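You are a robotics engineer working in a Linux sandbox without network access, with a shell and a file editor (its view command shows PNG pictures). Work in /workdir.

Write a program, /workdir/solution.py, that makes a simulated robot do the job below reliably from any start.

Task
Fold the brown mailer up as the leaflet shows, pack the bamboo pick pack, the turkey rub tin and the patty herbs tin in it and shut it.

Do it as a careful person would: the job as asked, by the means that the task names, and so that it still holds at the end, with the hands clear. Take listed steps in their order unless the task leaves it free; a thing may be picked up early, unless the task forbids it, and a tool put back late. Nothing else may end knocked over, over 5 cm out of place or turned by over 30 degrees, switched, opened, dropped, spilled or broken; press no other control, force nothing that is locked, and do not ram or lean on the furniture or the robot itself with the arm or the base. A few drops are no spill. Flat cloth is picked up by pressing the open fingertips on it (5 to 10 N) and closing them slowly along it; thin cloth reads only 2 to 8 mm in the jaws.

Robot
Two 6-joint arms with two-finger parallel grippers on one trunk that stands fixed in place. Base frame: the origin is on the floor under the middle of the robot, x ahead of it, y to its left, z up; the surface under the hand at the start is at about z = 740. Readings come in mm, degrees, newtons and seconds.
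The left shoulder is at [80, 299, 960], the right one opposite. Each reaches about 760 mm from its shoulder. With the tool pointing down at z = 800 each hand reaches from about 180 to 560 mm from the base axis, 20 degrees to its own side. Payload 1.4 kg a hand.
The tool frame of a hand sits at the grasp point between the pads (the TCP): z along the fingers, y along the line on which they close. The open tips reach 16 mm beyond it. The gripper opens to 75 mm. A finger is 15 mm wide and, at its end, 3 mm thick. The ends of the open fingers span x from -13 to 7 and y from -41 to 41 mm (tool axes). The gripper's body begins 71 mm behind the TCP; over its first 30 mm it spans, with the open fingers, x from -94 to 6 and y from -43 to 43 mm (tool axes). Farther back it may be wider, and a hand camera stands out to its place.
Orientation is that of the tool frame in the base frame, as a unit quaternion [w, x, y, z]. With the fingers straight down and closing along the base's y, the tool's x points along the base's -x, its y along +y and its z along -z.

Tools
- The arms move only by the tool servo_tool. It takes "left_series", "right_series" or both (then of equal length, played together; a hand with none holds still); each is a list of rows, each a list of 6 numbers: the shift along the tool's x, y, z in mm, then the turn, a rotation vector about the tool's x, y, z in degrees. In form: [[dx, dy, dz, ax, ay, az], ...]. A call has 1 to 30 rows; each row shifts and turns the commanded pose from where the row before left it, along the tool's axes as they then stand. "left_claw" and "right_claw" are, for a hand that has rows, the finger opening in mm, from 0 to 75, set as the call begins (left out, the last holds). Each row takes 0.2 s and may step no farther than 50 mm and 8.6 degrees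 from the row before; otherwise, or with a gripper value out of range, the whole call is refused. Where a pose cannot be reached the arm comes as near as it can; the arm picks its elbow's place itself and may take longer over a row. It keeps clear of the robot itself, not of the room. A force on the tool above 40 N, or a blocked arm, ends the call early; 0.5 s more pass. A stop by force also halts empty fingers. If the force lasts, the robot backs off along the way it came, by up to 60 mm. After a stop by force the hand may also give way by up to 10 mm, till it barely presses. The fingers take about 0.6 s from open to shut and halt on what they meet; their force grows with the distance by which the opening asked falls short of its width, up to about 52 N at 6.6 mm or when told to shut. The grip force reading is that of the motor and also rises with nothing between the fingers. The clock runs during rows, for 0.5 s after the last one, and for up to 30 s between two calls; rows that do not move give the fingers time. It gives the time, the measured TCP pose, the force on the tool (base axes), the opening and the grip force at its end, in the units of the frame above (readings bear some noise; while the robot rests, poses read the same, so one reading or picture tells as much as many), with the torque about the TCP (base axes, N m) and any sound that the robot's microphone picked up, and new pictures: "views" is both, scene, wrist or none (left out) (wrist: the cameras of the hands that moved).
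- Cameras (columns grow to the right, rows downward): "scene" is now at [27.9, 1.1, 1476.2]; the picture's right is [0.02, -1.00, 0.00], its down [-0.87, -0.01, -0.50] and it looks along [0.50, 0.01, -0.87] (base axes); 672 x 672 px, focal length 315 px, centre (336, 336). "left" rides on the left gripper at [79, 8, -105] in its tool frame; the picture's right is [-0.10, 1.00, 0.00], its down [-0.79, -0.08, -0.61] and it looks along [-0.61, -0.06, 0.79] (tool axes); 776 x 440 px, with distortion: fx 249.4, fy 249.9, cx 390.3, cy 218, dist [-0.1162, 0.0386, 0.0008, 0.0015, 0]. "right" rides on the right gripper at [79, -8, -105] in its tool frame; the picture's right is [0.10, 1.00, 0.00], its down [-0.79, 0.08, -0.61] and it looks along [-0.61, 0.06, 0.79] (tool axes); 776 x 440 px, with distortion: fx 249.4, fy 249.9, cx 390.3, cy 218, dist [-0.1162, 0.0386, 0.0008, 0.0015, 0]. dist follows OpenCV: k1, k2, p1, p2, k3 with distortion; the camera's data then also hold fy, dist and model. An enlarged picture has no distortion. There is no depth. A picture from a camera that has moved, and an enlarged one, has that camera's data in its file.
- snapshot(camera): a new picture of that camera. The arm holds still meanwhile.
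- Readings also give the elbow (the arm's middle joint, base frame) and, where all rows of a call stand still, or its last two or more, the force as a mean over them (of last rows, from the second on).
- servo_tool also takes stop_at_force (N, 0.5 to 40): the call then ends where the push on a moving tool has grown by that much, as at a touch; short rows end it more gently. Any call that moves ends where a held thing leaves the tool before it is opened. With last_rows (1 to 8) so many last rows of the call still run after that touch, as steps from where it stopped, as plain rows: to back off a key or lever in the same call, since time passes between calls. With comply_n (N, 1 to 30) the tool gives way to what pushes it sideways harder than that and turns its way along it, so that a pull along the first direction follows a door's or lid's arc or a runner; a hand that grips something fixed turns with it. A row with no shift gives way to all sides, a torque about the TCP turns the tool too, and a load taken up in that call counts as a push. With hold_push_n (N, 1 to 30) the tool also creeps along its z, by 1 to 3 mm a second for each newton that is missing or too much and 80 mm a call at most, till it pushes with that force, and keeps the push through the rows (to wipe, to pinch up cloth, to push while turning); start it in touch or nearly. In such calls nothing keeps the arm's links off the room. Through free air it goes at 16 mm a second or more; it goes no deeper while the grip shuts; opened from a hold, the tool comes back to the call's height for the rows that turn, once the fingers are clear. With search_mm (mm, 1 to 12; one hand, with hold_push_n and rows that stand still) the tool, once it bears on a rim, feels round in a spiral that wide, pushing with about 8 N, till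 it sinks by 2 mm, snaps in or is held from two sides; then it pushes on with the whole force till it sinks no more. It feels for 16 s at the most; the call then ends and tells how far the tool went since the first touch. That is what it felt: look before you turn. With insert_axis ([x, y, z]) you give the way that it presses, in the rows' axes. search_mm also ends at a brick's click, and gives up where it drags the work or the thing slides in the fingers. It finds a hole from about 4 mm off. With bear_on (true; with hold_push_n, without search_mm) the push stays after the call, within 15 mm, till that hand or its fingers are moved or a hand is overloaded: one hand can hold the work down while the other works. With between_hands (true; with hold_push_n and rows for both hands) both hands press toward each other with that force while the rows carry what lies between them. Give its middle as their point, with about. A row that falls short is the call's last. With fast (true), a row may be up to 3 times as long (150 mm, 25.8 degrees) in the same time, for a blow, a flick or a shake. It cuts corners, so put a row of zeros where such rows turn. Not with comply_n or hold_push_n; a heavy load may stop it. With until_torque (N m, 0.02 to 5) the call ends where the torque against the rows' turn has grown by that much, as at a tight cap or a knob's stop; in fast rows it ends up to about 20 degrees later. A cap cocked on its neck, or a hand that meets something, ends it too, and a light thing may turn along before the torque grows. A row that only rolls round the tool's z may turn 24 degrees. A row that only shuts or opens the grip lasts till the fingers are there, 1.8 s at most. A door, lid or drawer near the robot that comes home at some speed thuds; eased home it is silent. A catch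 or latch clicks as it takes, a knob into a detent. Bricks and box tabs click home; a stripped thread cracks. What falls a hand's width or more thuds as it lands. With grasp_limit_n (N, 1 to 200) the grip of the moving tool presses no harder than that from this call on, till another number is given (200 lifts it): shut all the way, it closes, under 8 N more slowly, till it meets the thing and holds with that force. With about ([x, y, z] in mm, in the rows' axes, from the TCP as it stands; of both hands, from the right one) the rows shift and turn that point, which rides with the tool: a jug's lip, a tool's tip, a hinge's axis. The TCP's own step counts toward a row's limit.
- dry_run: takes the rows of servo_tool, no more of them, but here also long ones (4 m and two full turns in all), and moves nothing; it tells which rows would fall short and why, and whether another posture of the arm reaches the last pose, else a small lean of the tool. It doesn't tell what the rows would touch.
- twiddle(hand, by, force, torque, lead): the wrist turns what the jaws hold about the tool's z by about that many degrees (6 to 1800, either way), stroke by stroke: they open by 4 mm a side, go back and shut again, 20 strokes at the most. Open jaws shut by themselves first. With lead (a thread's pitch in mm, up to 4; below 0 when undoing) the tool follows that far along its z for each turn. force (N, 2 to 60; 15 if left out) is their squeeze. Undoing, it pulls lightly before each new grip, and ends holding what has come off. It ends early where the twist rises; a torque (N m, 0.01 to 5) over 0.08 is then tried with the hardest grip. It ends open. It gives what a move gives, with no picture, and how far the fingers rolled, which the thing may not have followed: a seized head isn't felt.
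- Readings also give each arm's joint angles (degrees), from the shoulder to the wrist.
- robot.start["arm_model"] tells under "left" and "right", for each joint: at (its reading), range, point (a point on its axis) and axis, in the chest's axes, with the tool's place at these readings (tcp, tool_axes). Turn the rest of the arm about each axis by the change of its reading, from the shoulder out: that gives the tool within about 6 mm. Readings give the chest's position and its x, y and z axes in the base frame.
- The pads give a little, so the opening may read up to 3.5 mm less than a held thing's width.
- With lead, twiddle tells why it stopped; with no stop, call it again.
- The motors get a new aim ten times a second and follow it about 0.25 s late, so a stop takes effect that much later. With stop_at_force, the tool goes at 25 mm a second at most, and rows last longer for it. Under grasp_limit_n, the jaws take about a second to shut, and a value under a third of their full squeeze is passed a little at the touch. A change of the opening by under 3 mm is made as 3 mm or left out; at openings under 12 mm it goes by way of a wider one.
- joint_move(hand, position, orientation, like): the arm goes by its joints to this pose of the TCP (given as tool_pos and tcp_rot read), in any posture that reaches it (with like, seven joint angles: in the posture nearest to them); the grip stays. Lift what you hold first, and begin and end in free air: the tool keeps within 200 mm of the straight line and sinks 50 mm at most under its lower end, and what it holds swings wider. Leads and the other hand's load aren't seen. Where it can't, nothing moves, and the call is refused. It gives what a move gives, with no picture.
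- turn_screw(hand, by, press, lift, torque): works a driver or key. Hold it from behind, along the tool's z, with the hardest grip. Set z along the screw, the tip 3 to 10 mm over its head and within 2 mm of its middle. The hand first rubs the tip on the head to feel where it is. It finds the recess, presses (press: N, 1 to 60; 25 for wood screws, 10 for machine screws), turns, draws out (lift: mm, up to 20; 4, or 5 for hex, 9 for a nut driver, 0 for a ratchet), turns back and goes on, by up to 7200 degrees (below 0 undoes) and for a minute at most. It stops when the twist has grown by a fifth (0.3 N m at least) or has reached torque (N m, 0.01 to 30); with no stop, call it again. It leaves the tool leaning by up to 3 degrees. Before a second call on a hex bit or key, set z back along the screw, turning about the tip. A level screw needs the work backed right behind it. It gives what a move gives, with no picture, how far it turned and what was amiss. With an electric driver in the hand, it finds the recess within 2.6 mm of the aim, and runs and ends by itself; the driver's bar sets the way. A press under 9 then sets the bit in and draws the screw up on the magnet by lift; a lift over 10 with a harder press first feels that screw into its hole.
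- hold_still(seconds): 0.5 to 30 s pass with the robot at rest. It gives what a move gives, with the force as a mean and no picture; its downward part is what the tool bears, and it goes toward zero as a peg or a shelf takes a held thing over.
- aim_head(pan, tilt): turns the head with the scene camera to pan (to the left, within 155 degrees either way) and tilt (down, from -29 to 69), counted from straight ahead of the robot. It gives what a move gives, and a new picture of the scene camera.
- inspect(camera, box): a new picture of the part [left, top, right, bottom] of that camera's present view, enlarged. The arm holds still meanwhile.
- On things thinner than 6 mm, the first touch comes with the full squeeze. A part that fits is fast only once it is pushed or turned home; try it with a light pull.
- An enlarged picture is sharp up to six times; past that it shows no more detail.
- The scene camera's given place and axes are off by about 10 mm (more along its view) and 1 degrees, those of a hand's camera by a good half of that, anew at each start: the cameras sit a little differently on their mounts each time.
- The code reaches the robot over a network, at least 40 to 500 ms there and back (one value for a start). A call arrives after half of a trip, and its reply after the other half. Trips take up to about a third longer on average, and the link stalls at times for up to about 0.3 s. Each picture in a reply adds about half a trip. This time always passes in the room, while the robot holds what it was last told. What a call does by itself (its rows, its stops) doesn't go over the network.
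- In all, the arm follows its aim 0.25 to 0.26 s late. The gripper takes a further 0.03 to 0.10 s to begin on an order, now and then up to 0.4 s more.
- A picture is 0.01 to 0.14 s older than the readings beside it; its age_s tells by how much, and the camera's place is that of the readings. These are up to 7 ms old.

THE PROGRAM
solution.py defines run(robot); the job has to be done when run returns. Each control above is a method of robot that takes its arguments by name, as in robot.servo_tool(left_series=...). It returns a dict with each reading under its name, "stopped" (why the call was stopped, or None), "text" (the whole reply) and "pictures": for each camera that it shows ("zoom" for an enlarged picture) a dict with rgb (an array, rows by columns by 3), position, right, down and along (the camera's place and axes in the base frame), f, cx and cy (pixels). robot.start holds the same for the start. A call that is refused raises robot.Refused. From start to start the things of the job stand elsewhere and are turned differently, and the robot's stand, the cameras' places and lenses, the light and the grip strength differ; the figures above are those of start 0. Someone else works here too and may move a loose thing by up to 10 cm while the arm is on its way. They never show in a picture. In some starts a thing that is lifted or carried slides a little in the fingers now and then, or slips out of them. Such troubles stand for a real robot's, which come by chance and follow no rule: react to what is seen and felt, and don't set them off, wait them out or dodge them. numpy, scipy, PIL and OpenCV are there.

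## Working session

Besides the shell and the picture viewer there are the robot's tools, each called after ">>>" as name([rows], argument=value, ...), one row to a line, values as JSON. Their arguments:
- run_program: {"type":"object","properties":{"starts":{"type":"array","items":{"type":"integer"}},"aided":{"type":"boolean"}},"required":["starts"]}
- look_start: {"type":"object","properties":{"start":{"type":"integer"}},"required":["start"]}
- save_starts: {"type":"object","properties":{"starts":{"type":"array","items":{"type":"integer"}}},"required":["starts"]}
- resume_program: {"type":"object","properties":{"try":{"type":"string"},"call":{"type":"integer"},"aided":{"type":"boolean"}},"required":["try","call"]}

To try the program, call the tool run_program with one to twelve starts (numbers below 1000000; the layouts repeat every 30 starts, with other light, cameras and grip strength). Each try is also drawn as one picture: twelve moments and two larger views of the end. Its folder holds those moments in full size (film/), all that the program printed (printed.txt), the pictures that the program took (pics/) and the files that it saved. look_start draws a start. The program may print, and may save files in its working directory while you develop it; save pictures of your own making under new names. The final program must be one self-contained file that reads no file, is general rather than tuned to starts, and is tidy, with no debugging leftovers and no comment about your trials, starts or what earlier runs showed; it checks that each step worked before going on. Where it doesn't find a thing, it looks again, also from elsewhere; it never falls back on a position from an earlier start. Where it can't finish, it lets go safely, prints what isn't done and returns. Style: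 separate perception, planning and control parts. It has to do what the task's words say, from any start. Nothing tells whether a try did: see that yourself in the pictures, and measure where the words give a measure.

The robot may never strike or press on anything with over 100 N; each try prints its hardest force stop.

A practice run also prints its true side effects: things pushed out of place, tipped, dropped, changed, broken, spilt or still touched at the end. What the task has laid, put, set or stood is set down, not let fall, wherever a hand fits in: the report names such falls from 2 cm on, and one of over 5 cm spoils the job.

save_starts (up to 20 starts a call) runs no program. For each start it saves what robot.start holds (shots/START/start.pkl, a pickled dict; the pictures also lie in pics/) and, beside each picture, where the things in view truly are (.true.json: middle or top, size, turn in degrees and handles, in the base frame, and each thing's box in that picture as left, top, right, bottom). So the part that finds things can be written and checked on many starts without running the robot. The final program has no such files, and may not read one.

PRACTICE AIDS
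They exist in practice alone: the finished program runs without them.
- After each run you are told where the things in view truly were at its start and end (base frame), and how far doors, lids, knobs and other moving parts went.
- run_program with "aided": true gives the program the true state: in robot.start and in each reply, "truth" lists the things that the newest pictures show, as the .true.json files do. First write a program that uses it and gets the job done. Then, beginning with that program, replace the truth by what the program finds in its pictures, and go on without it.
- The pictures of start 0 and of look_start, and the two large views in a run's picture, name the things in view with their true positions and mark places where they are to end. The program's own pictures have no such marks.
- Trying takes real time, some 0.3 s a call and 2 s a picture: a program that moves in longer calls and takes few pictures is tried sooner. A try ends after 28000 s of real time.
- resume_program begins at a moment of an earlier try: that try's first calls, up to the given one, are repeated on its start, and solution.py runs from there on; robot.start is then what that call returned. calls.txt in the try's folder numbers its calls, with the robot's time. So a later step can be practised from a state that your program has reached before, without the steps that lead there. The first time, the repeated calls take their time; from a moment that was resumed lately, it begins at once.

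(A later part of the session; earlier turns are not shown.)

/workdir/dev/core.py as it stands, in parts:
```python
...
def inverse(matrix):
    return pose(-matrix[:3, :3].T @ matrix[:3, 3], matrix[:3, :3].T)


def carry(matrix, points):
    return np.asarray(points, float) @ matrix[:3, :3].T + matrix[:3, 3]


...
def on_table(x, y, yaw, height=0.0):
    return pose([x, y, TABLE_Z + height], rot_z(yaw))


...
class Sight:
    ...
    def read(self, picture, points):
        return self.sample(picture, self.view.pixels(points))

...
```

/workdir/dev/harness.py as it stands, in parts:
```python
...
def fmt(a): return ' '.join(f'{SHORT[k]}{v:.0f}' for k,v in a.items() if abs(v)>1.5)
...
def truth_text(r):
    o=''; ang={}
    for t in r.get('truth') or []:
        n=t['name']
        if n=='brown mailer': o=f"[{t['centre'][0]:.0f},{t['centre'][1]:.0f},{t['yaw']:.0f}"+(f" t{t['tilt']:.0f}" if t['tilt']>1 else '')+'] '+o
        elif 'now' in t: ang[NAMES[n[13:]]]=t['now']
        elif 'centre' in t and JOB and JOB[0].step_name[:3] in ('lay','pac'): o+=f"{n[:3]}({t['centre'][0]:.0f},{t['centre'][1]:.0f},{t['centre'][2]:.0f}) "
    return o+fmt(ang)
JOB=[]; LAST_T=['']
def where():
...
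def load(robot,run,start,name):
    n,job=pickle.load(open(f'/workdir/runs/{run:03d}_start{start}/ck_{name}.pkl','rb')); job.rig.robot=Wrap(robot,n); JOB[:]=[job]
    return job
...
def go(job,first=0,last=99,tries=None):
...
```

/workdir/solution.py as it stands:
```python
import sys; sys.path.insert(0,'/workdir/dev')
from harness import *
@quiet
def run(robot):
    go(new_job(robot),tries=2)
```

View /workdir/runs/064_start31/film.png

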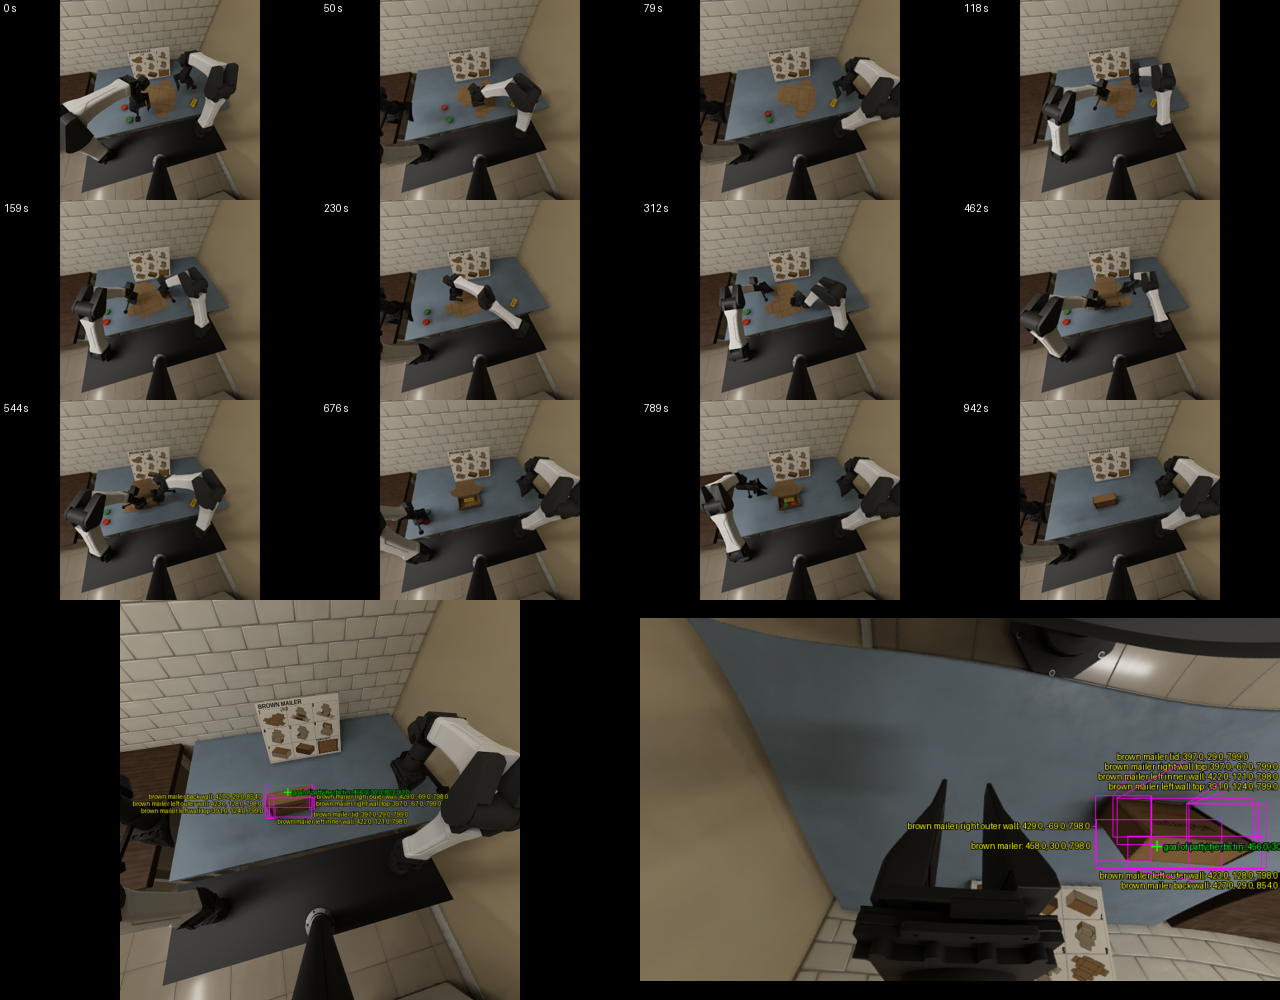

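```bash
cd /workdir; sed -n '/=== 9/,/=== 12/p' runs/064_start31/log.txt | sed -E 's/ (F|B|L|T|[a-z]{1,2}[+-])-?[0-9]+//g' | cut -c1-170
```

```text
=== 9 pack the bamboo pick pack call 331
332 pack>set_box_free:2265  r<0,-3,-0|0,0,-0|2.3> [419,1,-90 t3] bam(327,-425,749) tur(323,395,750) pat(419,395,750)
333 set_box_free>let_go:1814  r<2,-3,-0|-0,0,-0|2.3> [417,-1,-90 t2] bam(327,-425,749) tur(323,395,750) pat(419,395,750)
334 set_box_free>let_go:1816  r<2,-3,-1|-0,0,-0|30.2> [415,-1,-90] bam(327,-425,749) tur(323,395,750) pat(419,395,750)
335 set_box_free>let_go:1819  r<1,0,2|-1,1,-1|30.2> [415,-1,-90] bam(327,-425,749) tur(323,395,750) pat(419,395,750)
336 set_box_free>park:1804  l<-0,-0,-3|-0,0,2|35.4> r<1,-1,-0|-0,0,0|30.2> [415,-1,-90] bam(327,-425,749) tur(323,395,750) pat(419,395,750)
339 LOOK pack>set_box_free:2268 [414.1  -6.9] -91.0  | off 5 a0.91  t=612 real=1107
342 pack>pick_up:2280  r<1,0,1|0,0,-1|75.1> [415,-1,-90] bam(327,-425,749) tur(323,395,750) pat(419,395,750)
344 pack>pick_up:2288  r<0,0,-0|0,0,-0|75.1> 
345 pack>pick_up:2290  r<1,1,1|0,0,-1|75.1> 
346 pack>pick_up:2292  r<1,-0,-1|-0,-0,1|39.1> [415,-1,-90] bam(326,-426,749) tur(323,395,750) pat(419,395,750)
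347 pack>pick_up:2293  r<2,2,-0|-0,0,-0|39.1> [415,-1,-90] bam(328,-427,775) tur(323,395,750) pat(419,395,750)
348 put_in>glide:1681  r<1,0,-0|-0,-0,0|39.1> [415,-1,-90] bam(398,-213,776) tur(323,395,750) pat(419,395,750)
351 LOOK pack>put_in:2320 [414.2  -7.2] -90.9  | off 0 a0.90  t=632 real=1133
352 pack>put_in:2322  r<2,0,1|-0,0,-0|39.1> [415,-1,-90] bam(418,-7,781) tur(323,395,750) pat(419,395,750)
353 put_in>settle:1706  r<1,1,1|-0,-0,-0|39.1> [415,-1,-90] bam(419,-6,781) tur(323,395,750) pat(419,395,750)
354 pack>put_in:2325  r<1,0,1|-0,0,-1|39.1> [415,-1,-90] bam(418,-6,752) tur(323,395,750) pat(419,395,750)
355 pack>put_in:2327  r<1,0,1|-0,-0,-0|49.0> 
356 pack>put_in:2331  r<2,0,-2|0,-0,1|49.0> [416,-1,-90] bam(419,-6,752) tur(323,395,750) pat(419,395,750)
357 pack>put_in:2332  r<1,0,-2|0,-0,1|0.0> 
358 pack>put_in:2334  r<2,-2,-2|-0,-0,1|0.0> [420,-1,-90] bam(453,-6,752) tur(323,395,750) pat(419,395,750)
359 pack>put_in:2335  r<1,1,-1|-0,-0,0|0.0> [420,-1,-90] bam(453,-6,752) tur(323,395,750) pat(419,395,750)
360 put_in>stand_by:1807  r<2,2,-1|-0,0,0|0.0> [420,-1,-90] bam(453,-6,752) tur(323,395,750) pat(419,395,750)
361 put_in>park:1804  r<1,-0,-1|-0,0,1|0.0> [420,-1,-90] bam(453,-6,752) tur(323,395,750) pat(419,395,750)
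364 LOOK pack:2358 [419.3  -7.1] -90.8  | off 5 a0.92  t=656 real=1165
=== 10 pack the turkey rub tin call 365
366 set_box_free>park:1804  l<-1,0,-1|-0,-0,1|35.4> r<1,-0,-1|-0,-0,1|0.0> [420,-1,-90] bam(453,-6,752) tur(323,395,750) pat(419,395,750)
369 LOOK pack>set_box_free:2261 [419.3  -7.1] -90.8  | off 0 a0.92  t=660 real=1172
372 pack>pick_up:2280  l<-1,-0,-1|0,-0,1|75.1> [420,-1,-90] bam(453,-6,752) tur(323,395,750) pat(419,395,750)
374 pack>pick_up:2288  l<-2,-1,-2|0,-0,2|75.1> 
375 pick_up>settle:1706  l<-1,-1,-2|0,-1,4|75.1> 
376 pick_up>settle:1706  l<1,-2,-2|0,-1,5|75.1> 
377 pick_up>settle:1706  l<1,-0,0|0,-1,4|75.1> 
378 pack>pick_up:2290  l<0,3,2|0,-1,3|75.1> 
379 pack>pick_up:2292  l<-0,2,1|0,-1,4|52.2> [420,-1,-90] bam(453,-6,752) tur(323,394,750) pat(419,395,750)
380 pack>pick_up:2293  l<1,1,2|0,-1,3|52.2> [420,-1,-90] bam(453,-6,752) tur(322,394,777) pat(419,395,750)
  !! 381 servo_tool stopped in row 7 (left hand): the held thing left the tool; the commanded pose is now the measured one []
382 put_in>glide:1681  l<0,0,0|0,0,0|17.7> [420,-1,-90] bam(453,-6,752) tur(344,332,750) pat(419,395,750)
Trying to pack the turkey rub tin: a move was cut short (stopped in row 7 (left hand): the held thing left the tool; the commanded pose is now the measured one)
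383 let_go_of_all>let_go:1814  l<0,0,-0|-0,0,0|0.0> 
384 let_go_of_all>let_go:1816  l<0,0,-0|-0,0,0|28.1> 
385 let_go_of_all>let_go:1819  l<0,-0,0|-0,0,-0|28.1> [420,-1,-90] bam(453,-6,752) tur(344,332,750) pat(419,395,750)
386 let_go_of_all>park:1804  l<1,-0,-1|0,0,1|28.1> [420,-1,-90] bam(453,-6,752) tur(344,332,750) pat(419,395,750)
387 let_go_of_all>park:1804  r<1,0,-0|-0,-0,0|0.0> 
390 LOOK look_afresh:1750 [419.4  -7.1] -90.8  | off 0 a0.92  t=689 real=1201
391 look_afresh>stand_by:1807  l<0,0,-1|-0,-0,1|28.1> [420,-1,-90] bam(453,-6,752) tur(344,332,750) pat(419,395,750)
392 look_afresh>stand_by:1807  r<-1,-2,-2|1,-0,1|0.0> [420,-1,-90] bam(453,-6,752) tur(344,332,750) pat(419,395,750)
395 LOOK look_afresh:1753 [419.1  -7.1] -90.8  | off 0 a0.90  t=697 real=1210
396 set_box_free>park:1804  l<1,-1,-1|0,0,1|28.1> r<-0,-0,-3|-0,-0,3|0.0> [420,-1,-90] bam(453,-6,752) tur(344,332,750) pat(419,395,750)
399 LOOK pack>set_box_free:2261 [419.3  -7. ] -90.8  | off 0 a0.91  t=702 real=1217
402 pack>pick_up:2280  l<1,0,-2|-0,-0,2|74.5> [420,-1,-90] bam(453,-6,752) tur(344,332,750) pat(419,395,750)
404 pack>pick_up:2288  l<0,-1,-2|-0,-0,3|74.5> [420,-1,-90] bam(453,-6,752) tur(344,332,750) pat(419,395,750)
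405 pick_up>settle:1706  l<-0,-2,-2|-0,-0,3|74.5> 
406 pick_up>settle:1706  l<0,1,-1|-0,-0,3|74.5> [420,-1,-90] bam(453,-6,752) tur(344,332,750) pat(419,395,750)
407 pack>pick_up:2290  l<-0,3,3|-0,-0,1|74.5> [420,-1,-90] bam(453,-6,752) tur(344,332,750) pat(419,395,750)
408 pack>pick_up:2292  l<-0,2,1|0,-0,2|52.5> [420,-1,-90] bam(453,-6,752) tur(344,331,750) pat(419,395,750)
409 pack>pick_up:2293  l<0,2,2|-0,0,1|52.5> [420,-1,-90] bam(453,-6,752) tur(344,330,777) pat(419,395,750)
410 put_in>glide:1681  l<2,3,2|-0,-0,1|52.5> [420,-1,-90] bam(453,-6,752) tur(400,176,778) pat(419,395,750)
413 LOOK pack>put_in:2320 [419.3  -6.8] -90.9  | off 0 a0.91 ERR t=721 real=1239
414 pack>put_in:2322  l<2,0,5|-0,0,0|52.5> [420,-1,-90] bam(453,-6,752) tur(398,-40,784) pat(419,395,750)
415 put_in>settle:1706  l<0,0,-1|0,0,1|52.5> [420,-1,-90] bam(453,-6,752) tur(397,-39,778) pat(419,395,750)
416 pack>put_in:2325  l<0,1,4|0,0,-1|52.5> [420,-1,-90] bam(453,-6,752) tur(404,-39,753) pat(419,395,750)
417 pack>put_in:2327  l<0,1,3|0,0,-1|62.3> 
418 pack>put_in:2329  l<0,0,-1|-0,0,1|62.3> [420,-1,-90] bam(453,-6,752) tur(404,-39,753) pat(419,395,750)
419 put_in>stand_by:1807  l<-2,1,0|0,0,-1|62.3> [420,-1,-90] bam(453,-6,752) tur(404,-39,753) pat(419,395,750)
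420 put_in>park:1804  l<0,3,-1|0,-0,0|62.3> [420,-1,-90] bam(453,-6,752) tur(404,-39,753) pat(419,395,750)
423 LOOK pack:2358 [419.4  -7.2] -90.8  | off 0 a0.92  t=739 real=1259
=== 11 pack the patty herbs tin call 424
425 set_box_free>park:1804  l<-0,2,-1|0,-0,0|62.3> r<0,0,-2|-0,-0,2|0.0> 
428 LOOK pack>set_box_free:2261 [419.4  -7.1] -90.8  | off 0 a0.91  t=743 real=1264
431 pack>pick_up:2280  l<-3,0,-0|-0,0,-0|75.1> [420,-1,-90] bam(453,-6,752) tur(404,-39,753) pat(419,395,750)
433 pack>pick_up:2288  l<-0,-1,-1|-0,0,1|75.1> [420,-1,-90] bam(453,-6,752) tur(404,-39,753) pat(419,395,750)
434 pack>pick_up:2290  l<-2,1,-0|-0,0,-0|75.1> [420,-1,-90] bam(453,-6,752) tur(404,-39,753) pat(419,395,750)
435 pack>pick_up:2292  l<-0,-0,-2|0,0,1|52.5> 
436 pack>pick_up:2293  l<0,-1,-2|0,-0,1|52.5> [420,-1,-90] bam(453,-6,752) tur(404,-39,753) pat(418,395,775)
437 put_in>glide:1681  l<0,-1,-1|-0,-0,1|52.5> [420,-1,-90] bam(453,-6,752) tur(404,-39,753) pat(397,178,777)
440 LOOK pack>put_in:2320 [419.3  -7. ] -90.9  | off 0 a0.91 ERR t=761 real=1282
441 pack>put_in:2322  l<1,2,-1|-0,0,0|52.5> [420,-1,-90] bam(453,-6,752) tur(404,-39,753) pat(399,33,781)
442 put_in>settle:1706  l<0,0,-1|-0,0,1|52.5> [420,-1,-90] bam(453,-6,752) tur(404,-39,753) pat(398,34,780)
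443 pack>put_in:2325  l<1,-1,1|0,0,-0|52.5> [420,-1,-90] bam(453,-6,752) tur(404,-39,753) pat(402,32,754)
444 pack>put_in:2327  l<0,1,2|0,0,-1|62.3> [420,-1,-90] bam(453,-6,752) tur(404,-39,753) pat(402,32,753)
445 pack>put_in:2329  l<1,-0,-1|-0,0,0|62.3> [420,-1,-90] bam(453,-6,752) tur(404,-39,753) pat(402,32,753)
446 put_in>stand_by:1807  l<0,2,-2|-0,-0,1|62.3> [420,-1,-90] bam(453,-6,752) tur(404,-39,753) pat(402,32,753)
447 put_in>park:1804  l<1,2,1|-0,-0,-1|62.3> [420,-1,-90] bam(453,-6,752) tur(404,-39,753) pat(402,32,753)
450 LOOK pack:2358 [419.4  -7.2] -90.9  | off 0 a0.92  t=778 real=1299
=== 12 shut the lid call 451
```

```bash
cd /workdir; ls runs/064_start31/pics | tail -32 | tr '\n' ' '; for s in 33 34 36 37 40; do grep -A12 'tuck_in:2431' runs/064_start$s/log.txt | grep -E 'tuck_in:2431|2444|2447|sound' | sed -E 's/ (F|B|[a-v,x-z]{1,2}[+-])-?[0-9]+//g' | cut -c1-150; done
```

```text
570_zoom.json 570_zoom.png 574_left.json 574_left.png 575_right.json 575_right.png 576_zoom.json 576_zoom.png 579_left.json 579_left.png 580_right.json 580_right.png 581_zoom.json 581_zoom.png 583_left.json 583_left.png 584_right.json 584_right.png 585_zoom.json 585_zoom.png 586_left.json 586_left.png 587_right.json 587_right.png 588_zoom.json 588_zoom.png 590_left.json 590_left.png 591_right.json 591_right.png 592_zoom.json 592_zoom.png 445 shut>tuck_in:2431  l<-1,3,-2|-1,-3,3|0.0> r<-2,-1,-5|1,-1,-4|5.8> [479,-14,-91] w+172 T104 L67 w-103
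457 shut>press_lid_home:2444  l<-6,-1,-2|1,0,-12|0.0> [477,-15,-91] L91 T88 w-103 w+103
458 shut>press_lid_home:2447  l<-3,1,-4|-0,-1,1|0.0> [477,-16,-91] L91 T88 w-103 w+103
483 shut>tuck_in:2431  l<-1,0,0|0,-0,-0|0.0> r<3,-0,-4|-0,0,-4|5.7> [473,2,-88] w+172 T104 L67 w-103
495 shut>press_lid_home:2444  l<-5,-0,-0|1,1,-13|0.0> [473,0,-88] L91 T88 w-103 w+103
496 shut>press_lid_home:2447  l<-0,-1,-2|0,-0,1|0.0> [473,-1,-88] L91 T88 w-103 w+103
515 shut>tuck_in:2431  l<-1,4,-0|-0,-2,2|0.0> r<-0,-3,-8|1,-0,-4|5.8> [488,-4,-91] w+172 T104 L67 w-103
527 shut>press_lid_home:2444  l<-6,-4,-3|1,2,-12|0.0> [485,-2,-91] L91 T88 w-103 w+103
528 shut>press_lid_home:2447  l<-1,5,-1|0,1,0|0.0> [485,-3,-91] L91 T88 w-103 w+103
752 shut>tuck_in:2431  l<-1,2,1|0,0,0|0.0> r<5,-2,-8|-1,1,-4|5.5> [475,-12,-94] w+172 T105 L67 w-102
764 shut>press_lid_home:2444  l<-8,-1,-0|1,1,-13|0.0> [471,-17,-95] L91 T88 w-102 w+103
765 shut>press_lid_home:2447  l<-4,1,-2|0,-0,0|0.0> [471,-17,-95] L91 T88 w-102 w+103
503 shut>tuck_in:2431  l<-1,0,0|-0,-0,0|0.0> r<-4,-3,-3|1,-1,-4|6.0> [480,-7,-91] w+172 T104 L67 w-103
515 shut>press_lid_home:2444  l<-4,-4,-1|1,1,-13|0.0> [477,-6,-92] L91 T88 w-103 w+103
516 shut>press_lid_home:2447  l<-2,-0,-1|-0,-0,0|0.0> [477,-6,-92] L91 T88 w-103 w+103
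```

```bash
cd /workdir; cat > /tmp/v.py <<'E'
import sys,pickle; sys.path.insert(0,'/workdir/dev')
import os; os.chdir('/tmp')
from harness import *
d=sys.argv[1]; ims=[]
for n in sys.argv[2:]:
    k=pickle.load(open(f'/workdir/runs/{d}/look_{int(n):03d}.pkl','rb')); row=[]
    for c in ('left','right','scene'):
        im=cv2.imdecode(k['views'][c].raw,1)[...,::-1]; row.append(cv2.resize(im,(int(im.shape[1]*360/im.shape[0]),360)))
    ims.append(np.hstack(row))
w=min(i.shape[1] for i in ims); cv2.imwrite('/tmp/a.png',cv2.convertScaleAbs(np.vstack([i[:,:w] for i in ims]),alpha=1.5))
E
cp /tmp/v.py tools/looks.py; python3 tools/looks.py 064_start31 499 507 515 521
```

```text
(no output)
```

View /tmp/a.png

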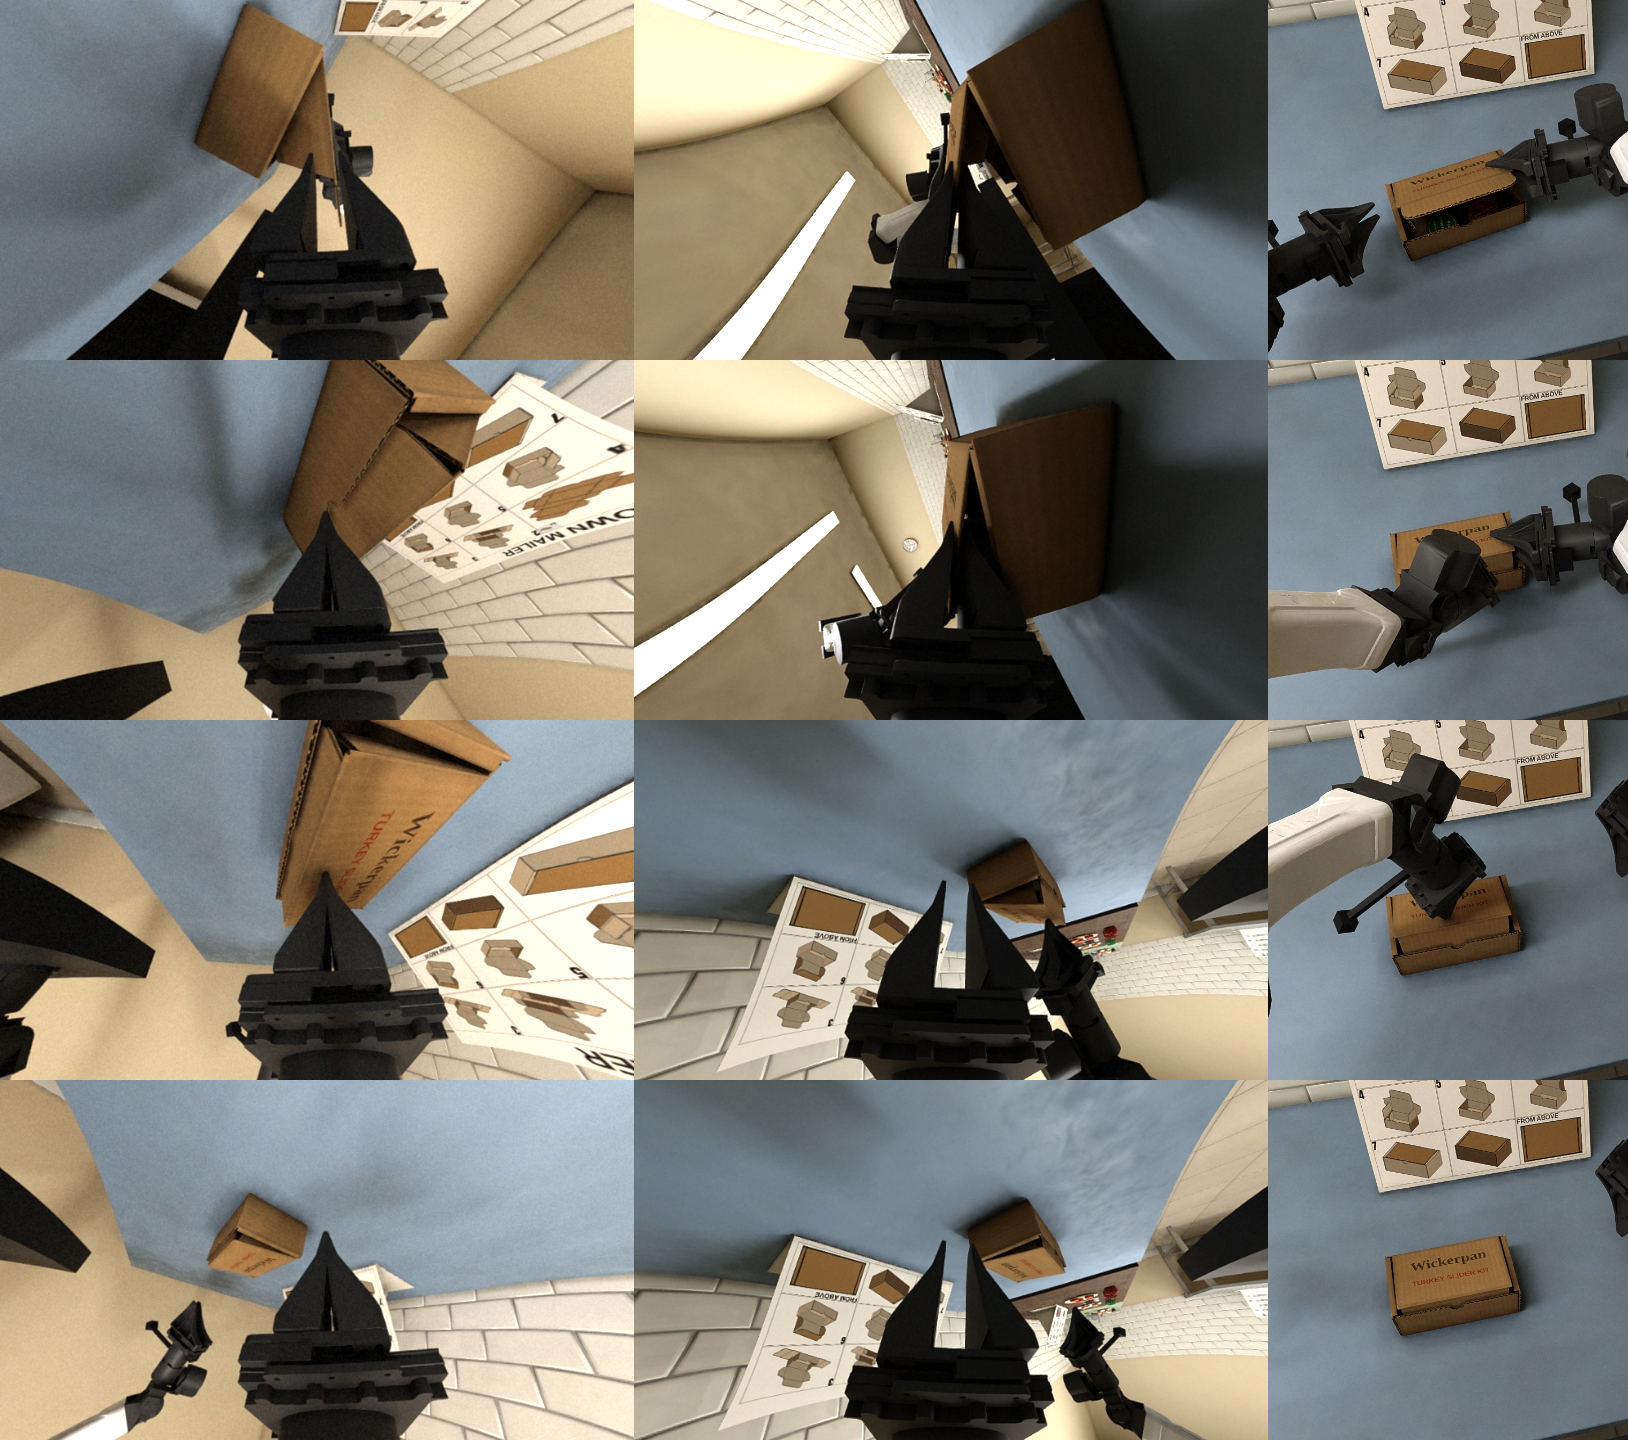

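```bash
cd /workdir; python3 - <<'E'
import re
s=open('dev/harness.py').read()
s=s.replace("""        elif 'centre' in t and JOB and JOB[0].step_name[:3] in ('lay','pac'): o+=f"{n[:3]}({t['centre'][0]:.0f},{t['centre'][1]:.0f},{t['centre'][2]:.0f}) \"""",
"""        elif 'centre' in t and JOB and JOB[0].step_name[:3] in ('lay','pac','shu'):
            c=np.array(t['centre']); m=[u for u in r['truth'] if u['name']=='brown mailer']
            if m and np.linalg.norm(c[:2]-m[0]['centre'][:2])<90: c=carry(inverse(on_table(*m[0]['centre'][:2],m[0]['yaw'])),c); n=n.upper()
            o+=f"{n[:3]}({c[0]:.0f},{c[1]:.0f},{c[2]:.0f}) \"""")
s=s.replace("    return o+fmt(ang)\nJOB","    return o+fmt({k:v for k,v in ang.items() if not (JOB and k in JOB[0].latched)})\nJOB")
open('dev/harness.py','w').write(s)
E
cat > solution.py <<'E'
import sys; sys.path.insert(0,'/workdir/dev')
from harness import *
@quiet
def run(robot):
    go(load(robot,64,31,12),12,12,tries=1)
E
sed -n '/=== 4/,/=== 5/p' runs/064_start37/log.txt | cut -c1-190 | head -150
```

```text
=== 4 fold the back and front walls call 116
119 LOOK fold_long_walls:2090 [324.2 -18.9] -90.5   | off 1 a0.93  t=166 real=182
120 hold>approach:1841  r<4,-1,4|-1,1,-2|0.0> 
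123 LOOK hold>approach:1842 [324.3 -19.1] -90.4   | off 0 a0.92  t=178 real=187
124 take_flat_wing>hold:1851  r<1,-1,1|-0,1,-1|0.0> 
125 take_flat_wing>hold:1852  r<-0,2,5|-1,1,-2|0.0> 
126 take_flat_wing>hold:1855  r<4,-2,-4|0,-0,-13|0.0> 
129 LOOK take_flat_wing>hold:1856 [324.1 -19.4] -90.4   | off 0 a0.89  t=183 real=193
130 take_flat_wing>pry_wing:1974  l<1,-1,-0|-0,-0,0|30.4> 
131 take_flat_wing>pry_wing:1975  l<-0,-2,2|0,0,-1|30.4> r<4,-2,-3|0,-0,-13|0.0> 
132 pry_wing>settle:1706  l<-1,-2,-0|-0,0,-1|30.4> 
133 pry_wing>settle:1706  l<0,1,-1|-0,-0,-0|30.4> 
134 take_flat_wing>pry_wing:1977  l<-7,1,4|2,2,-4|30.5> r<4,-2,-3|0,-0,-13|0.0> 
135 take_flat_wing>pry_wing:1979  l<7,-3,1|4,0,-3|30.7> r<-1,-3,-3|-2,-0,-13|0.0> 
136 take_flat_wing>pry_wing:1981  l<-2,-1,-4|4,-1,-0|30.4> r<-0,-3,-3|-2,-0,-13|0.0> [328,-20,-91] w-12
137 take_flat_wing>pry_wing:1983  l<1,-2,1|-0,0,-1|30.4> r<2,-3,-4|0,-1,-13|0.0> [328,-20,-91] w-10
140 LOOK fold_long_walls>take_flat_wing:1994 [324.1 -18.9] -90.6  w-10 | off 1 a0.89  t=196 real=212
141 take_flat_wing>pry_wing:1974  l<-0,-2,-0|0,0,-0|30.4> 
142 take_flat_wing>pry_wing:1975  l<-0,-2,2|0,0,-1|30.4> r<2,-3,-3|0,-1,-13|0.0> 
143 pry_wing>settle:1706  l<-0,0,0|0,0,-1|30.4> 
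144 take_flat_wing>pry_wing:1977  l<-10,0,5|2,2,-4|30.5> r<2,-3,-4|1,-1,-13|0.0> [328,-20,-91] w-8
145 take_flat_wing>pry_wing:1979  l<11,-3,1|3,0,-3|30.7> r<-1,-3,-3|-2,-0,-13|0.0> 
146 take_flat_wing>pry_wing:1981  l<8,-1,1|4,-1,-1|30.7> r<-0,-3,-3|-2,-0,-13|0.0> [328,-20,-91] w-56
147 take_flat_wing>pry_wing:1983  l<-2,-0,-1|-0,-0,0|30.4> r<3,-3,-4|0,-1,-13|0.0> [328,-20,-91] w-26
150 LOOK fold_long_walls>take_flat_wing:1994 [324.2 -19. ] -90.6  w-25 | off 0 a0.89  t=206 real=232
151 fold_long_walls>take_flat_wing:1998  l<-2,-2,1|1,1,-1|50.4> 
152 fold_long_walls>take_flat_wing:1999  l<-2,-2,1|1,1,-1|50.4> r<3,-3,-4|0,-1,-13|0.0> 
153 take_flat_wing>settle:1706  l<0,0,1|1,0,-1|50.4> 
154 fold_long_walls>take_flat_wing:2001  l<0,-0,4|2,1,-2|50.3> r<3,-3,-4|0,-1,-13|0.0> 
155 fold_long_walls>take_flat_wing:2002  l<-6,3,4|3,1,-3|50.4> r<3,-3,-4|0,-1,-13|0.0> 
156 take_flat_wing>pinch:1873  l<2,2,-0|-1,-0,-0|2.4> r<3,-3,-4|0,-1,-13|0.0> [328,-20,-91] w-41
157 take_flat_wing>let_go:1814  r<-1,4,5|-0,0,-1|0.0> 
158 take_flat_wing>let_go:1819  r<-0,1,1|-0,-0,-0|0.0> 
159 hold>approach:1841  r<1,-1,-0|-1,2,-2|0.0> 
162 LOOK hold>approach:1842 [324.2 -18.5] -90.7  w-43 | off 1 a0.91  t=221 real=258
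163 raise_back_wall>hold:1851  r<2,-0,1|-1,2,-3|0.0> 
164 raise_back_wall>hold:1852  r<-1,1,3|-2,3,-5|0.0> 
  !! 165 servo_tool None [('right', "row 3 (row 3: the arm would meet the robot's body; short by 7.0 mm and 1.0 degrees)")]
166 raise_back_wall>hold:1855  r<0,0,0|0,0,0|0.0> 
Trying to fold the back and front walls: a move was cut short (right hand out of reach, approached as far as the arm can)
167 let_go_of_all>let_go:1814  l<1,1,1|1,1,-1|2.4> r<0,0,0|-0,0,-0|0.0> 
168 let_go_of_all>let_go:1816  l<1,2,-0|0,0,-1|30.4> r<0,0,0|-0,0,-0|0.0> [328,-20,-91] w-26
169 let_go_of_all>let_go:1819  l<-2,1,-2|1,1,-1|30.4> r<0,0,0|-0,0,-0|0.0> 
170 let_go_of_all>park:1804  l<-0,0,0|-0,-0,-0|30.4> [328,-20,-91] 
171 let_go_of_all>let_go:1814  r<0,0,0|-0,-0,-0|0.0> 
  !! 172 servo_tool None [('right', "row 2 (row 2: the arm would meet the robot's body; short by 18.0 mm and 0.0 degrees)")]
173 let_go_of_all>let_go:1819  r<0,0,0|0,0,0|0.0> [312,-38,-91] 
While letting go: a move was cut short (right hand out of reach, approached as far as the arm can)
174 let_go_of_all>park:1804  r<8,-3,8|-3,2,-8|0.0> [320,-55,-88] 
177 LOOK look_afresh:1750 [316.6 -53.9] -88.1  i-4 w-24 | off 41 a0.93 ERR i-+4 t=240 real=295
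178 look_afresh>stand_by:1807  l<-1,-2,-1|-0,-0,0|30.4> [320,-55,-88] w-25
179 look_afresh>stand_by:1807  r<12,-12,-2|-6,4,-4|0.0> 
182 LOOK look_afresh:1753 [316.5 -53.7] -88.1  w-26 | off 0 a0.93  t=249 real=305
185 LOOK fold_long_walls:2090 [316.5 -53.7] -88.1  w-26 | off 0 a0.93  t=249 real=309
186 make_room>park:1804  l<1,-4,-3|0,0,3|30.4> r<4,0,8|-3,2,-8|0.0> [320,-55,-88] 
189 make_room>hover:1823  l<-0,-1,0|-0,0,-0|0.0> r<20,-22,-11|-4,2,6|0.0> [320,-55,-88] w-25
192 LOOK fold_long_walls>make_room:1955 [316.4 -53.5] -88.1   | off 0 a0.90 ERR w--25 t=258 real=317
193 make_room>slide:1828  l<-0,-2,1|-0,0,-1|0.0> r<23,-27,-9|-4,3,4|0.0> 
194 make_room>slide:1829  l<-1,-2,0|-0,-0,-5|0.0> r<23,-28,-0|-3,3,-12|0.0> 
195 make_room>slide:1830  l<10,-2,1|-4,1,-5|0.0> r<60,-37,-1|-10,3,-11|0.0> [321,-43,-89] w-25
196 make_room>slide:1832  l<1,-2,-3|-1,-0,2|0.0> r<18,-18,-11|-5,3,10|0.0> [320,-46,-89] w-25
197 make_room>park:1804  l<-2,1,1|-0,-0,-1|0.0> r<5,-3,10|-3,2,-9|0.0> [320,-46,-89] 
200 make_room>hover:1823  l<-0,1,3|0,0,-2|0.0> r<19,-19,-14|-3,2,9|0.0> [320,-46,-89] w-25
203 LOOK fold_long_walls>make_room:1955 [316.5 -44.1] -88.3   | off 0 a0.90 ERR w--25 t=272 real=336
204 make_room>slide:1828  l<-1,1,1|-0,0,-1|0.0> r<22,-24,-9|-3,2,4|0.0> 
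205 make_room>slide:1829  l<-1,-0,0|-0,0,-5|0.0> r<23,-24,-0|-3,3,-12|0.0> 
206 make_room>slide:1830  l<4,-2,1|-3,1,-6|0.0> r<56,-34,-1|-10,3,-11|0.0> [321,-39,-88] w-25
207 make_room>slide:1832  l<-0,-0,-1|-0,-0,1|0.0> r<18,-18,-11|-4,3,10|0.0> [320,-41,-88] w-25
208 make_room>park:1804  l<-3,-1,2|0,0,-1|0.0> r<4,2,5|-3,2,-6|0.0> [320,-41,-88] 
211 make_room>hover:1823  l<-1,0,-0|-0,-0,0|0.0> r<19,-19,-12|-3,2,7|0.0> [320,-41,-88] w-25
214 LOOK fold_long_walls>make_room:1955 [316. -39.] -88.2   | off 0 a0.90 ERR w--25 t=286 real=355
215 make_room>slide:1828  l<-3,-1,0|-0,-0,-0|0.0> r<22,-22,-9|-3,2,4|0.0> 
216 make_room>slide:1829  l<-2,-2,1|-0,-0,-5|0.0> r<23,-23,-0|-3,3,-12|0.0> 
217 make_room>slide:1830  l<7,-4,1|-3,2,-5|0.0> r<50,-33,-1|-9,3,-11|0.0> [321,-34,-89] w-25
218 make_room>slide:1832  l<-2,-2,-1|-0,-0,1|0.0> r<16,-19,-10|-4,3,8|0.0> [321,-35,-89] w-25
219 make_room>park:1804  l<-3,-2,-3|0,0,2|0.0> r<8,0,9|-3,2,-8|0.0> [321,-35,-89] 
222 make_room>hover:1823  l<-0,-5,-1|-0,-0,0|0.0> r<18,-22,-14|-3,2,8|0.0> [321,-35,-89] w-25
225 LOOK fold_long_walls>make_room:1955 [317.1 -33.6] -88.5   | off 0 a0.90 ERR w--25 t=300 real=374
226 make_room>slide:1828  l<-1,-4,2|-0,0,-1|0.0> r<20,-24,-9|-3,2,4|0.0> 
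227 make_room>slide:1829  l<-1,-3,1|-0,0,-6|0.0> r<21,-24,-0|-3,3,-12|0.0> 
228 make_room>slide:1830  l<5,-4,1|-3,2,-6|0.0> r<48,-34,-1|-9,3,-11|0.0> [322,-33,-89] w-25
229 make_room>slide:1832  l<-1,-2,-2|-1,-0,1|0.0> r<18,-18,-11|-4,3,9|0.0> [322,-34,-89] w-25
230 make_room>park:1804  l<-1,-0,-1|0,-0,1|0.0> r<4,-0,4|-3,2,-5|0.0> [322,-34,-89] 
233 make_room>hover:1823  l<1,-0,2|-0,0,-1|0.0> r<18,-17,-14|-3,2,9|0.0> [322,-34,-89] w-25
236 LOOK fold_long_walls>make_room:1955 [318. -32.] -88.8   | off 0 a0.90 ERR w--25 t=313 real=391
237 make_room>slide:1828  l<-0,-2,-1|-0,-0,1|0.0> r<20,-20,-9|-3,2,4|0.0> 
238 make_room>slide:1829  l<-1,-1,1|-0,0,-5|0.0> r<21,-21,-0|-3,2,-11|0.0> 
239 make_room>slide:1830  l<8,-5,1|-4,2,-5|0.0> r<45,-30,-0|-8,3,-12|0.0> [323,-30,-89] w-25
240 make_room>slide:1832  l<-1,-3,0|-0,0,-0|0.0> r<21,-18,-12|-4,3,10|0.0> [322,-31,-89] w-25
241 make_room>park:1804  l<-5,-3,-3|1,0,3|0.0> r<5,-4,7|-3,2,-7|0.0> [322,-31,-89] 
244 make_room>hover:1823  l<-2,0,1|0,0,-1|0.0> r<19,-21,-13|-3,2,8|0.0> [322,-31,-89] w-25
247 LOOK fold_long_walls>make_room:1955 [318.7 -29.3] -89.0   | off 0 a0.90 ERR w--25 t=327 real=408
248 make_room>slide:1828  l<-3,-1,1|0,0,-1|0.0> r<22,-22,-9|-3,2,4|0.0> 
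249 make_room>slide:1829  l<-2,-2,1|0,0,-6|0.0> r<22,-23,-0|-3,3,-11|0.0> 
250 make_room>slide:1830  l<11,-7,1|-4,2,-5|0.0> r<47,-33,-0|-8,3,-12|0.0> [323,-30,-89] w-25
251 make_room>slide:1832  l<-1,-2,0|-0,0,-1|0.0> r<18,-17,-10|-4,3,8|0.0> [322,-31,-89] w-25
252 make_room>park:1804  l<-2,-5,-4|0,0,4|0.0> r<5,-1,7|-3,2,-7|0.0> [322,-31,-89] 
255 make_room>hover:1823  l<0,-1,-0|-0,-0,0|0.0> r<18,-19,-12|-3,2,7|0.0> [322,-31,-89] w-25
258 LOOK fold_long_walls>make_room:1955 [318.5 -29.6] -89.1   | off 0 a0.90 ERR w--25 t=341 real=426
259 make_room>slide:1828  l<-2,-3,-1|-0,-0,0|0.0> r<20,-21,-9|-3,2,4|0.0> 
260 make_room>slide:1829  l<-3,-2,0|-0,-0,-5|0.0> r<21,-22,-0|-3,3,-11|0.0> 
261 make_room>slide:1830  l<4,-5,1|-3,1,-5|0.0> r<45,-31,-0|-8,3,-12|0.0> [323,-29,-89] w-25
262 make_room>slide:1832  l<-1,-3,0|-0,0,-0|0.0> r<17,-18,-10|-4,3,8|0.0> [322,-30,-89] w-25
263 make_room>park:1804  l<-5,-1,-3|1,0,3|0.0> r<3,-4,8|-3,2,-8|0.0> [322,-30,-89] 
266 make_room>hover:1823  l<-1,-3,-2|-1,-1,2|0.0> r<19,-17,-11|-3,2,6|0.0> [322,-30,-89] w-25
269 LOOK fold_long_walls>make_room:1955 [318.7 -28.4] -89.2   | off 0 a0.90 ERR w--25 t=354 real=442
270 make_room>slide:1828  l<-2,-4,-0|-0,-0,0|0.0> r<21,-22,-9|-3,2,4|0.0> 
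271 make_room>slide:1829  l<-3,-4,1|-0,0,-6|0.0> r<23,-22,-0|-3,3,-11|0.0> 
272 make_room>slide:1830  l<8,-8,1|-4,2,-6|0.0> r<46,-32,-1|-8,3,-12|0.0> [323,-29,-90] w-25
273 make_room>slide:1832  l<-3,-5,-1|-0,0,0|0.0> r<17,-18,-9|-4,3,7|0.0> [322,-30,-90] w-25
274 make_room>park:1804  l<-3,-4,1|0,0,0|0.0> r<8,-4,10|-3,2,-8|0.0> [322,-30,-90] 
277 make_room>hover:1823  l<-0,-3,-0|-0,-0,0|0.0> r<17,-17,-13|-3,2,8|0.0> [322,-30,-90] w-25
280 LOOK fold_long_walls>make_room:1955 [318.8 -27.9] -89.3   | off 0 a0.90 ERR w--25 t=368 real=459
281 make_room>slide:1828  l<0,-3,1|-0,0,-1|0.0> r<21,-23,-9|-3,2,4|0.0> 
282 make_room>slide:1829  l<-1,-3,0|-0,0,-5|0.0> r<21,-23,-0|-3,3,-12|0.0> 
283 make_room>slide:1830  l<8,-6,1|-4,2,-5|0.0> r<44,-33,-0|-8,4,-12|0.0> [323,-28,-90] w-25
284 make_room>slide:1832  l<-2,-2,-1|-1,-0,1|0.0> r<17,-17,-9|-3,3,7|0.0> [323,-29,-90] w-25
285 make_room>park:1804  l<-2,-2,-1|0,0,1|0.0> r<7,-3,8|-3,2,-8|0.0> [323,-29,-90] 
288 make_room>hover:1823  l<-2,-1,-0|-0,-0,0|0.0> r<19,-20,-13|-3,2,7|0.0> [323,-29,-90] w-25
291 LOOK fold_long_walls>make_room:1955 [319.1 -27.4] -89.4   | off 0 a0.91 ERR w--25 t=382 real=478
292 make_room>slide:1828  l<-3,-4,-2|-1,-0,1|0.0> r<21,-22,-9|-3,2,4|0.0> 
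293 make_room>slide:1829  l<-3,-4,0|-0,0,-5|0.0> r<22,-22,-0|-3,3,-11|0.0> 
294 make_room>slide:1830  l<6,-8,1|-4,2,-6|0.0> r<43,-32,-1|-8,4,-12|0.0> [324,-27,-90] w-25
295 make_room>slide:1832  l<-1,-4,-1|-1,-0,1|0.0> r<16,-17,-9|-3,3,7|0.0> [323,-28,-90] w-25
296 make_room>park:1804  l<-2,-7,-0|0,0,1|0.0> r<9,-2,10|-3,2,-9|0.0> [323,-28,-90] 
299 make_room>hover:1823  l<-3,-4,-0|-0,-0,0|0.0> r<19,-17,-13|-3,2,7|0.0> [323,-28,-90] w-25
302 LOOK fold_long_walls>make_room:1955 [319.2 -26.4] -89.6   | off 0 a0.91 ERR w--25 t=395 real=498
303 make_room>slide:1828  l<-3,-5,-2|-1,-1,2|0.0> r<22,-22,-9|-3,2,4|0.0> 
304 make_room>slide:1829  l<-3,-4,0|-0,0,-6|0.0> r<23,-22,-0|-3,2,-11|0.0> 
305 make_room>slide:1830  l<8,-8,1|-4,2,-5|0.0> r<44,-32,-1|-8,4,-12|0.0> [324,-27,-90] w-25
306 make_room>slide:1832  l<-3,-3,-1|-0,-0,1|0.0> r<18,-16,-10|-4,2,8|0.0> [323,-28,-90] w-25
307 make_room>park:1804  l<-2,-3,1|0,0,-0|0.0> r<1,1,8|-3,2,-8|0.0> [323,-28,-90] 
310 make_room>hover:1823  l<-5,-8,-1|-0,-0,1|0.0> r<22,-17,-15|-3,1,10|0.0> [323,-28,-90] w-25
313 LOOK fold_long_walls>make_room:1955 [319.3 -26.4] -89.7   | off 0 a0.91 ERR w--25 t=409 real=519
314 make_room>slide:1828  l<-4,-6,1|-0,0,-1|0.0> r<24,-22,-9|-3,2,4|0.0> 
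315 make_room>slide:1829  l<-3,-6,0|0,0,-6|0.0> r<24,-23,-0|-3,2,-12|0.0> 
316 make_room>slide:1830  l<7,-8,1|-4,2,-5|0.0> r<47,-33,-1|-8,3,-12|0.0> [324,-27,-90] w-25
317 make_room>slide:1832  l<-1,-5,-2|-1,0,1|0.0> r<18,-17,-9|-4,2,8|0.0> 
318 make_room>park:1804  l<-4,-5,-2|1,0,3|0.0> r<7,-3,4|-3,2,-5|0.0> [324,-27,-90] 
321 make_room>hover:1823  l<-5,-3,-2|-0,-0,1|0.0> r<21,-19,-13|-3,2,8|0.0> [324,-27,-90] w-25
324 LOOK fold_long_walls>make_room:1955 [319.9 -25.9] -89.8   | off 1 a0.91 ERR w--25 t=422 real=536
325 make_room>slide:1828  l<-5,-4,-1|-0,-0,1|0.0> r<21,-22,-9|-3,2,4|0.0> 
326 make_room>slide:1829  l<-5,-5,1|0,0,-6|0.0> r<23,-23,-0|-3,2,-11|0.0> 
327 make_room>slide:1830  l<7,-8,1|-4,2,-5|0.0> r<44,-32,-0|-8,4,-12|0.0> 
328 make_room>slide:1832  l<-2,-1,-2|-0,-0,1|0.0> r<16,-16,-10|-3,3,8|0.0> [323,-28,-90] w-25
329 make_room>park:1804  l<-3,-2,-0|0,0,0|0.0> r<6,-3,10|-3,2,-9|0.0> [323,-28,-90] 
332 make_room>hover:1823  l<-1,-7,0|-0,-0,-0|0.0> r<20,-17,-11|-3,2,5|0.0> [323,-28,-90] w-25
335 LOOK fold_long_walls>make_room:1955 [319.6 -26.2] -89.9   | off 0 a0.91 ERR w--25 t=436 real=554
336 make_room>slide:1828  l<-3,-5,-0|-0,-0,0|0.0> r<23,-20,-9|-3,2,3|0.0> 
337 make_room>slide:1829  l<-3,-5,0|-0,0,-6|0.0> r<24,-21,-0|-3,2,-11|0.0> 
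```

>>> resume_program(try="064_start31", call=451, aided=true)

```text
start 31: the program ran to its end; ended at 896 s after 73 calls; force stops 0; side effects: none; picture: runs/065_start31/film.png
truly, at the start (base frame, mm): brown mailer middle [469.0, -163.0, 741.0], turned -22.0 degrees; bamboo pick pack middle [327.0, -425.0, 749.0], turned -45.0 degrees; brown mailer inside top [470.0, -159.0, 743.0], turned -22.0 degrees; turkey rub tin middle [429.0, 238.0, 750.0], turned 101.0 degrees; patty herbs tin middle [297.0, 198.0, 750.0], turned -27.0 degrees; brown mailer front wall middle [436.0, -244.0, 741.0], turned to 0.0 degrees (shut 90.0, open 0.0); brown mailer left front ear middle [325.0, -199.0, 741.0], turned to -0.0 degrees (shut 90.0, open 0.0); brown mailer left inner wall middle [284.0, -89.0, 741.0], turned to 0.0 degrees (shut 90.0, open 0.0); brown mailer left back ear middle [390.0, -38.0, 741.0], turned to 0.0 degrees (shut 90.0, open 0.0); brown mailer left wall top middle [316.0, -102.0, 741.0], turned to 0.0 degrees (shut 90.0, open 0.0); brown mailer left lid wing middle [432.0, 40.0, 741.0], turned to 0.0 degrees (shut 90.0, open 0.0); brown mailer left outer wall middle [348.0, -115.0, 741.0], turned to -0.0 degrees (shut 90.0, open 0.0); brown mailer right front ear middle [548.0, -288.0, 741.0], turned to -0.0 degrees (shut 90.0, open 0.0); brown mailer right outer wall middle [590.0, -211.0, 741.0], turned to -0.0 degrees (shut 90.0, open 0.0); brown mailer back wall middle [502.0, -81.0, 741.0], turned to -0.0 degrees (shut 90.0, open 0.0); brown mailer right wall top middle [622.0, -224.0, 741.0], turned to 0.0 degrees (shut 90.0, open 0.0)
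truly, at the end (base frame, mm): brown mailer middle [479.0, 2.0, 741.0], turned -91.0 degrees; brown mailer inside top [483.0, 2.0, 743.0], turned -91.0 degrees; turkey rub tin middle [453.0, -36.0, 753.0], turned 103.0 degrees; brown mailer right wall top middle [478.0, -93.0, 805.0], turned to 80.4 degrees (shut 90.0, open 0.0); brown mailer left wall top middle [480.0, 97.0, 805.0], turned to 80.7 degrees (shut 90.0, open 0.0); brown mailer right outer wall middle [477.0, -97.0, 773.0], turned to 89.6 degrees (shut 90.0, open 0.0); brown mailer right inner wall middle [478.0, -90.0, 775.0], turned to 98.8 degrees (shut 90.0, open 0.0); brown mailer right lid wing middle [476.0, -80.0, 790.0], turned to 103.3 degrees (shut 90.0, open 0.0); brown mailer left outer wall middle [480.0, 100.0, 773.0], turned to 89.6 degrees (shut 90.0, open 0.0); brown mailer left lid wing middle [478.0, 84.0, 790.0], turned to 103.0 degrees (shut 90.0, open 0.0); brown mailer left inner wall middle [480.0, 93.0, 775.0], turned to 98.6 degrees (shut 90.0, open 0.0)
truly, parts that move: brown mailer front wall turns from 90 (shut) to 0 (open) degrees: 0 at the start, 0 to 91.2 on the way, 89.5 at the end; brown mailer left front ear turns from 90 (shut) to 0 (open) degrees: -0 at the start, -0 to 164.8 on the way, 89.5 at the end; brown mailer left inner wall turns from 90 (shut) to 0 (open) degrees: 0 at the start, 0 to 108.1 on the way, 98.6 at the end; brown mailer left back ear turns from 90 (shut) to 0 (open) degrees: 0 at the start, -49.2 to 161.4 on the way, 89.5 at the end; brown mailer left wall top turns from 90 (shut) to 0 (open) degrees: 0 at the start, 0 to 98.1 on the way, 80.7 at the end; brown mailer left lid wing turns from 90 (shut) to 0 (open) degrees: 0 at the start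, -15.4 to 172 on the way, 103 at the end; brown mailer left outer wall turns from 90 (shut) to 0 (open) degrees: -0 at the start, -0 to 90.4 on the way, 89.6 at the end; brown mailer right front ear turns from 90 (shut) to 0 (open) degrees: -0 at the start, -0 to 161.2 on the way, 89.5 at the end
FAILED 12 shut the lid
```

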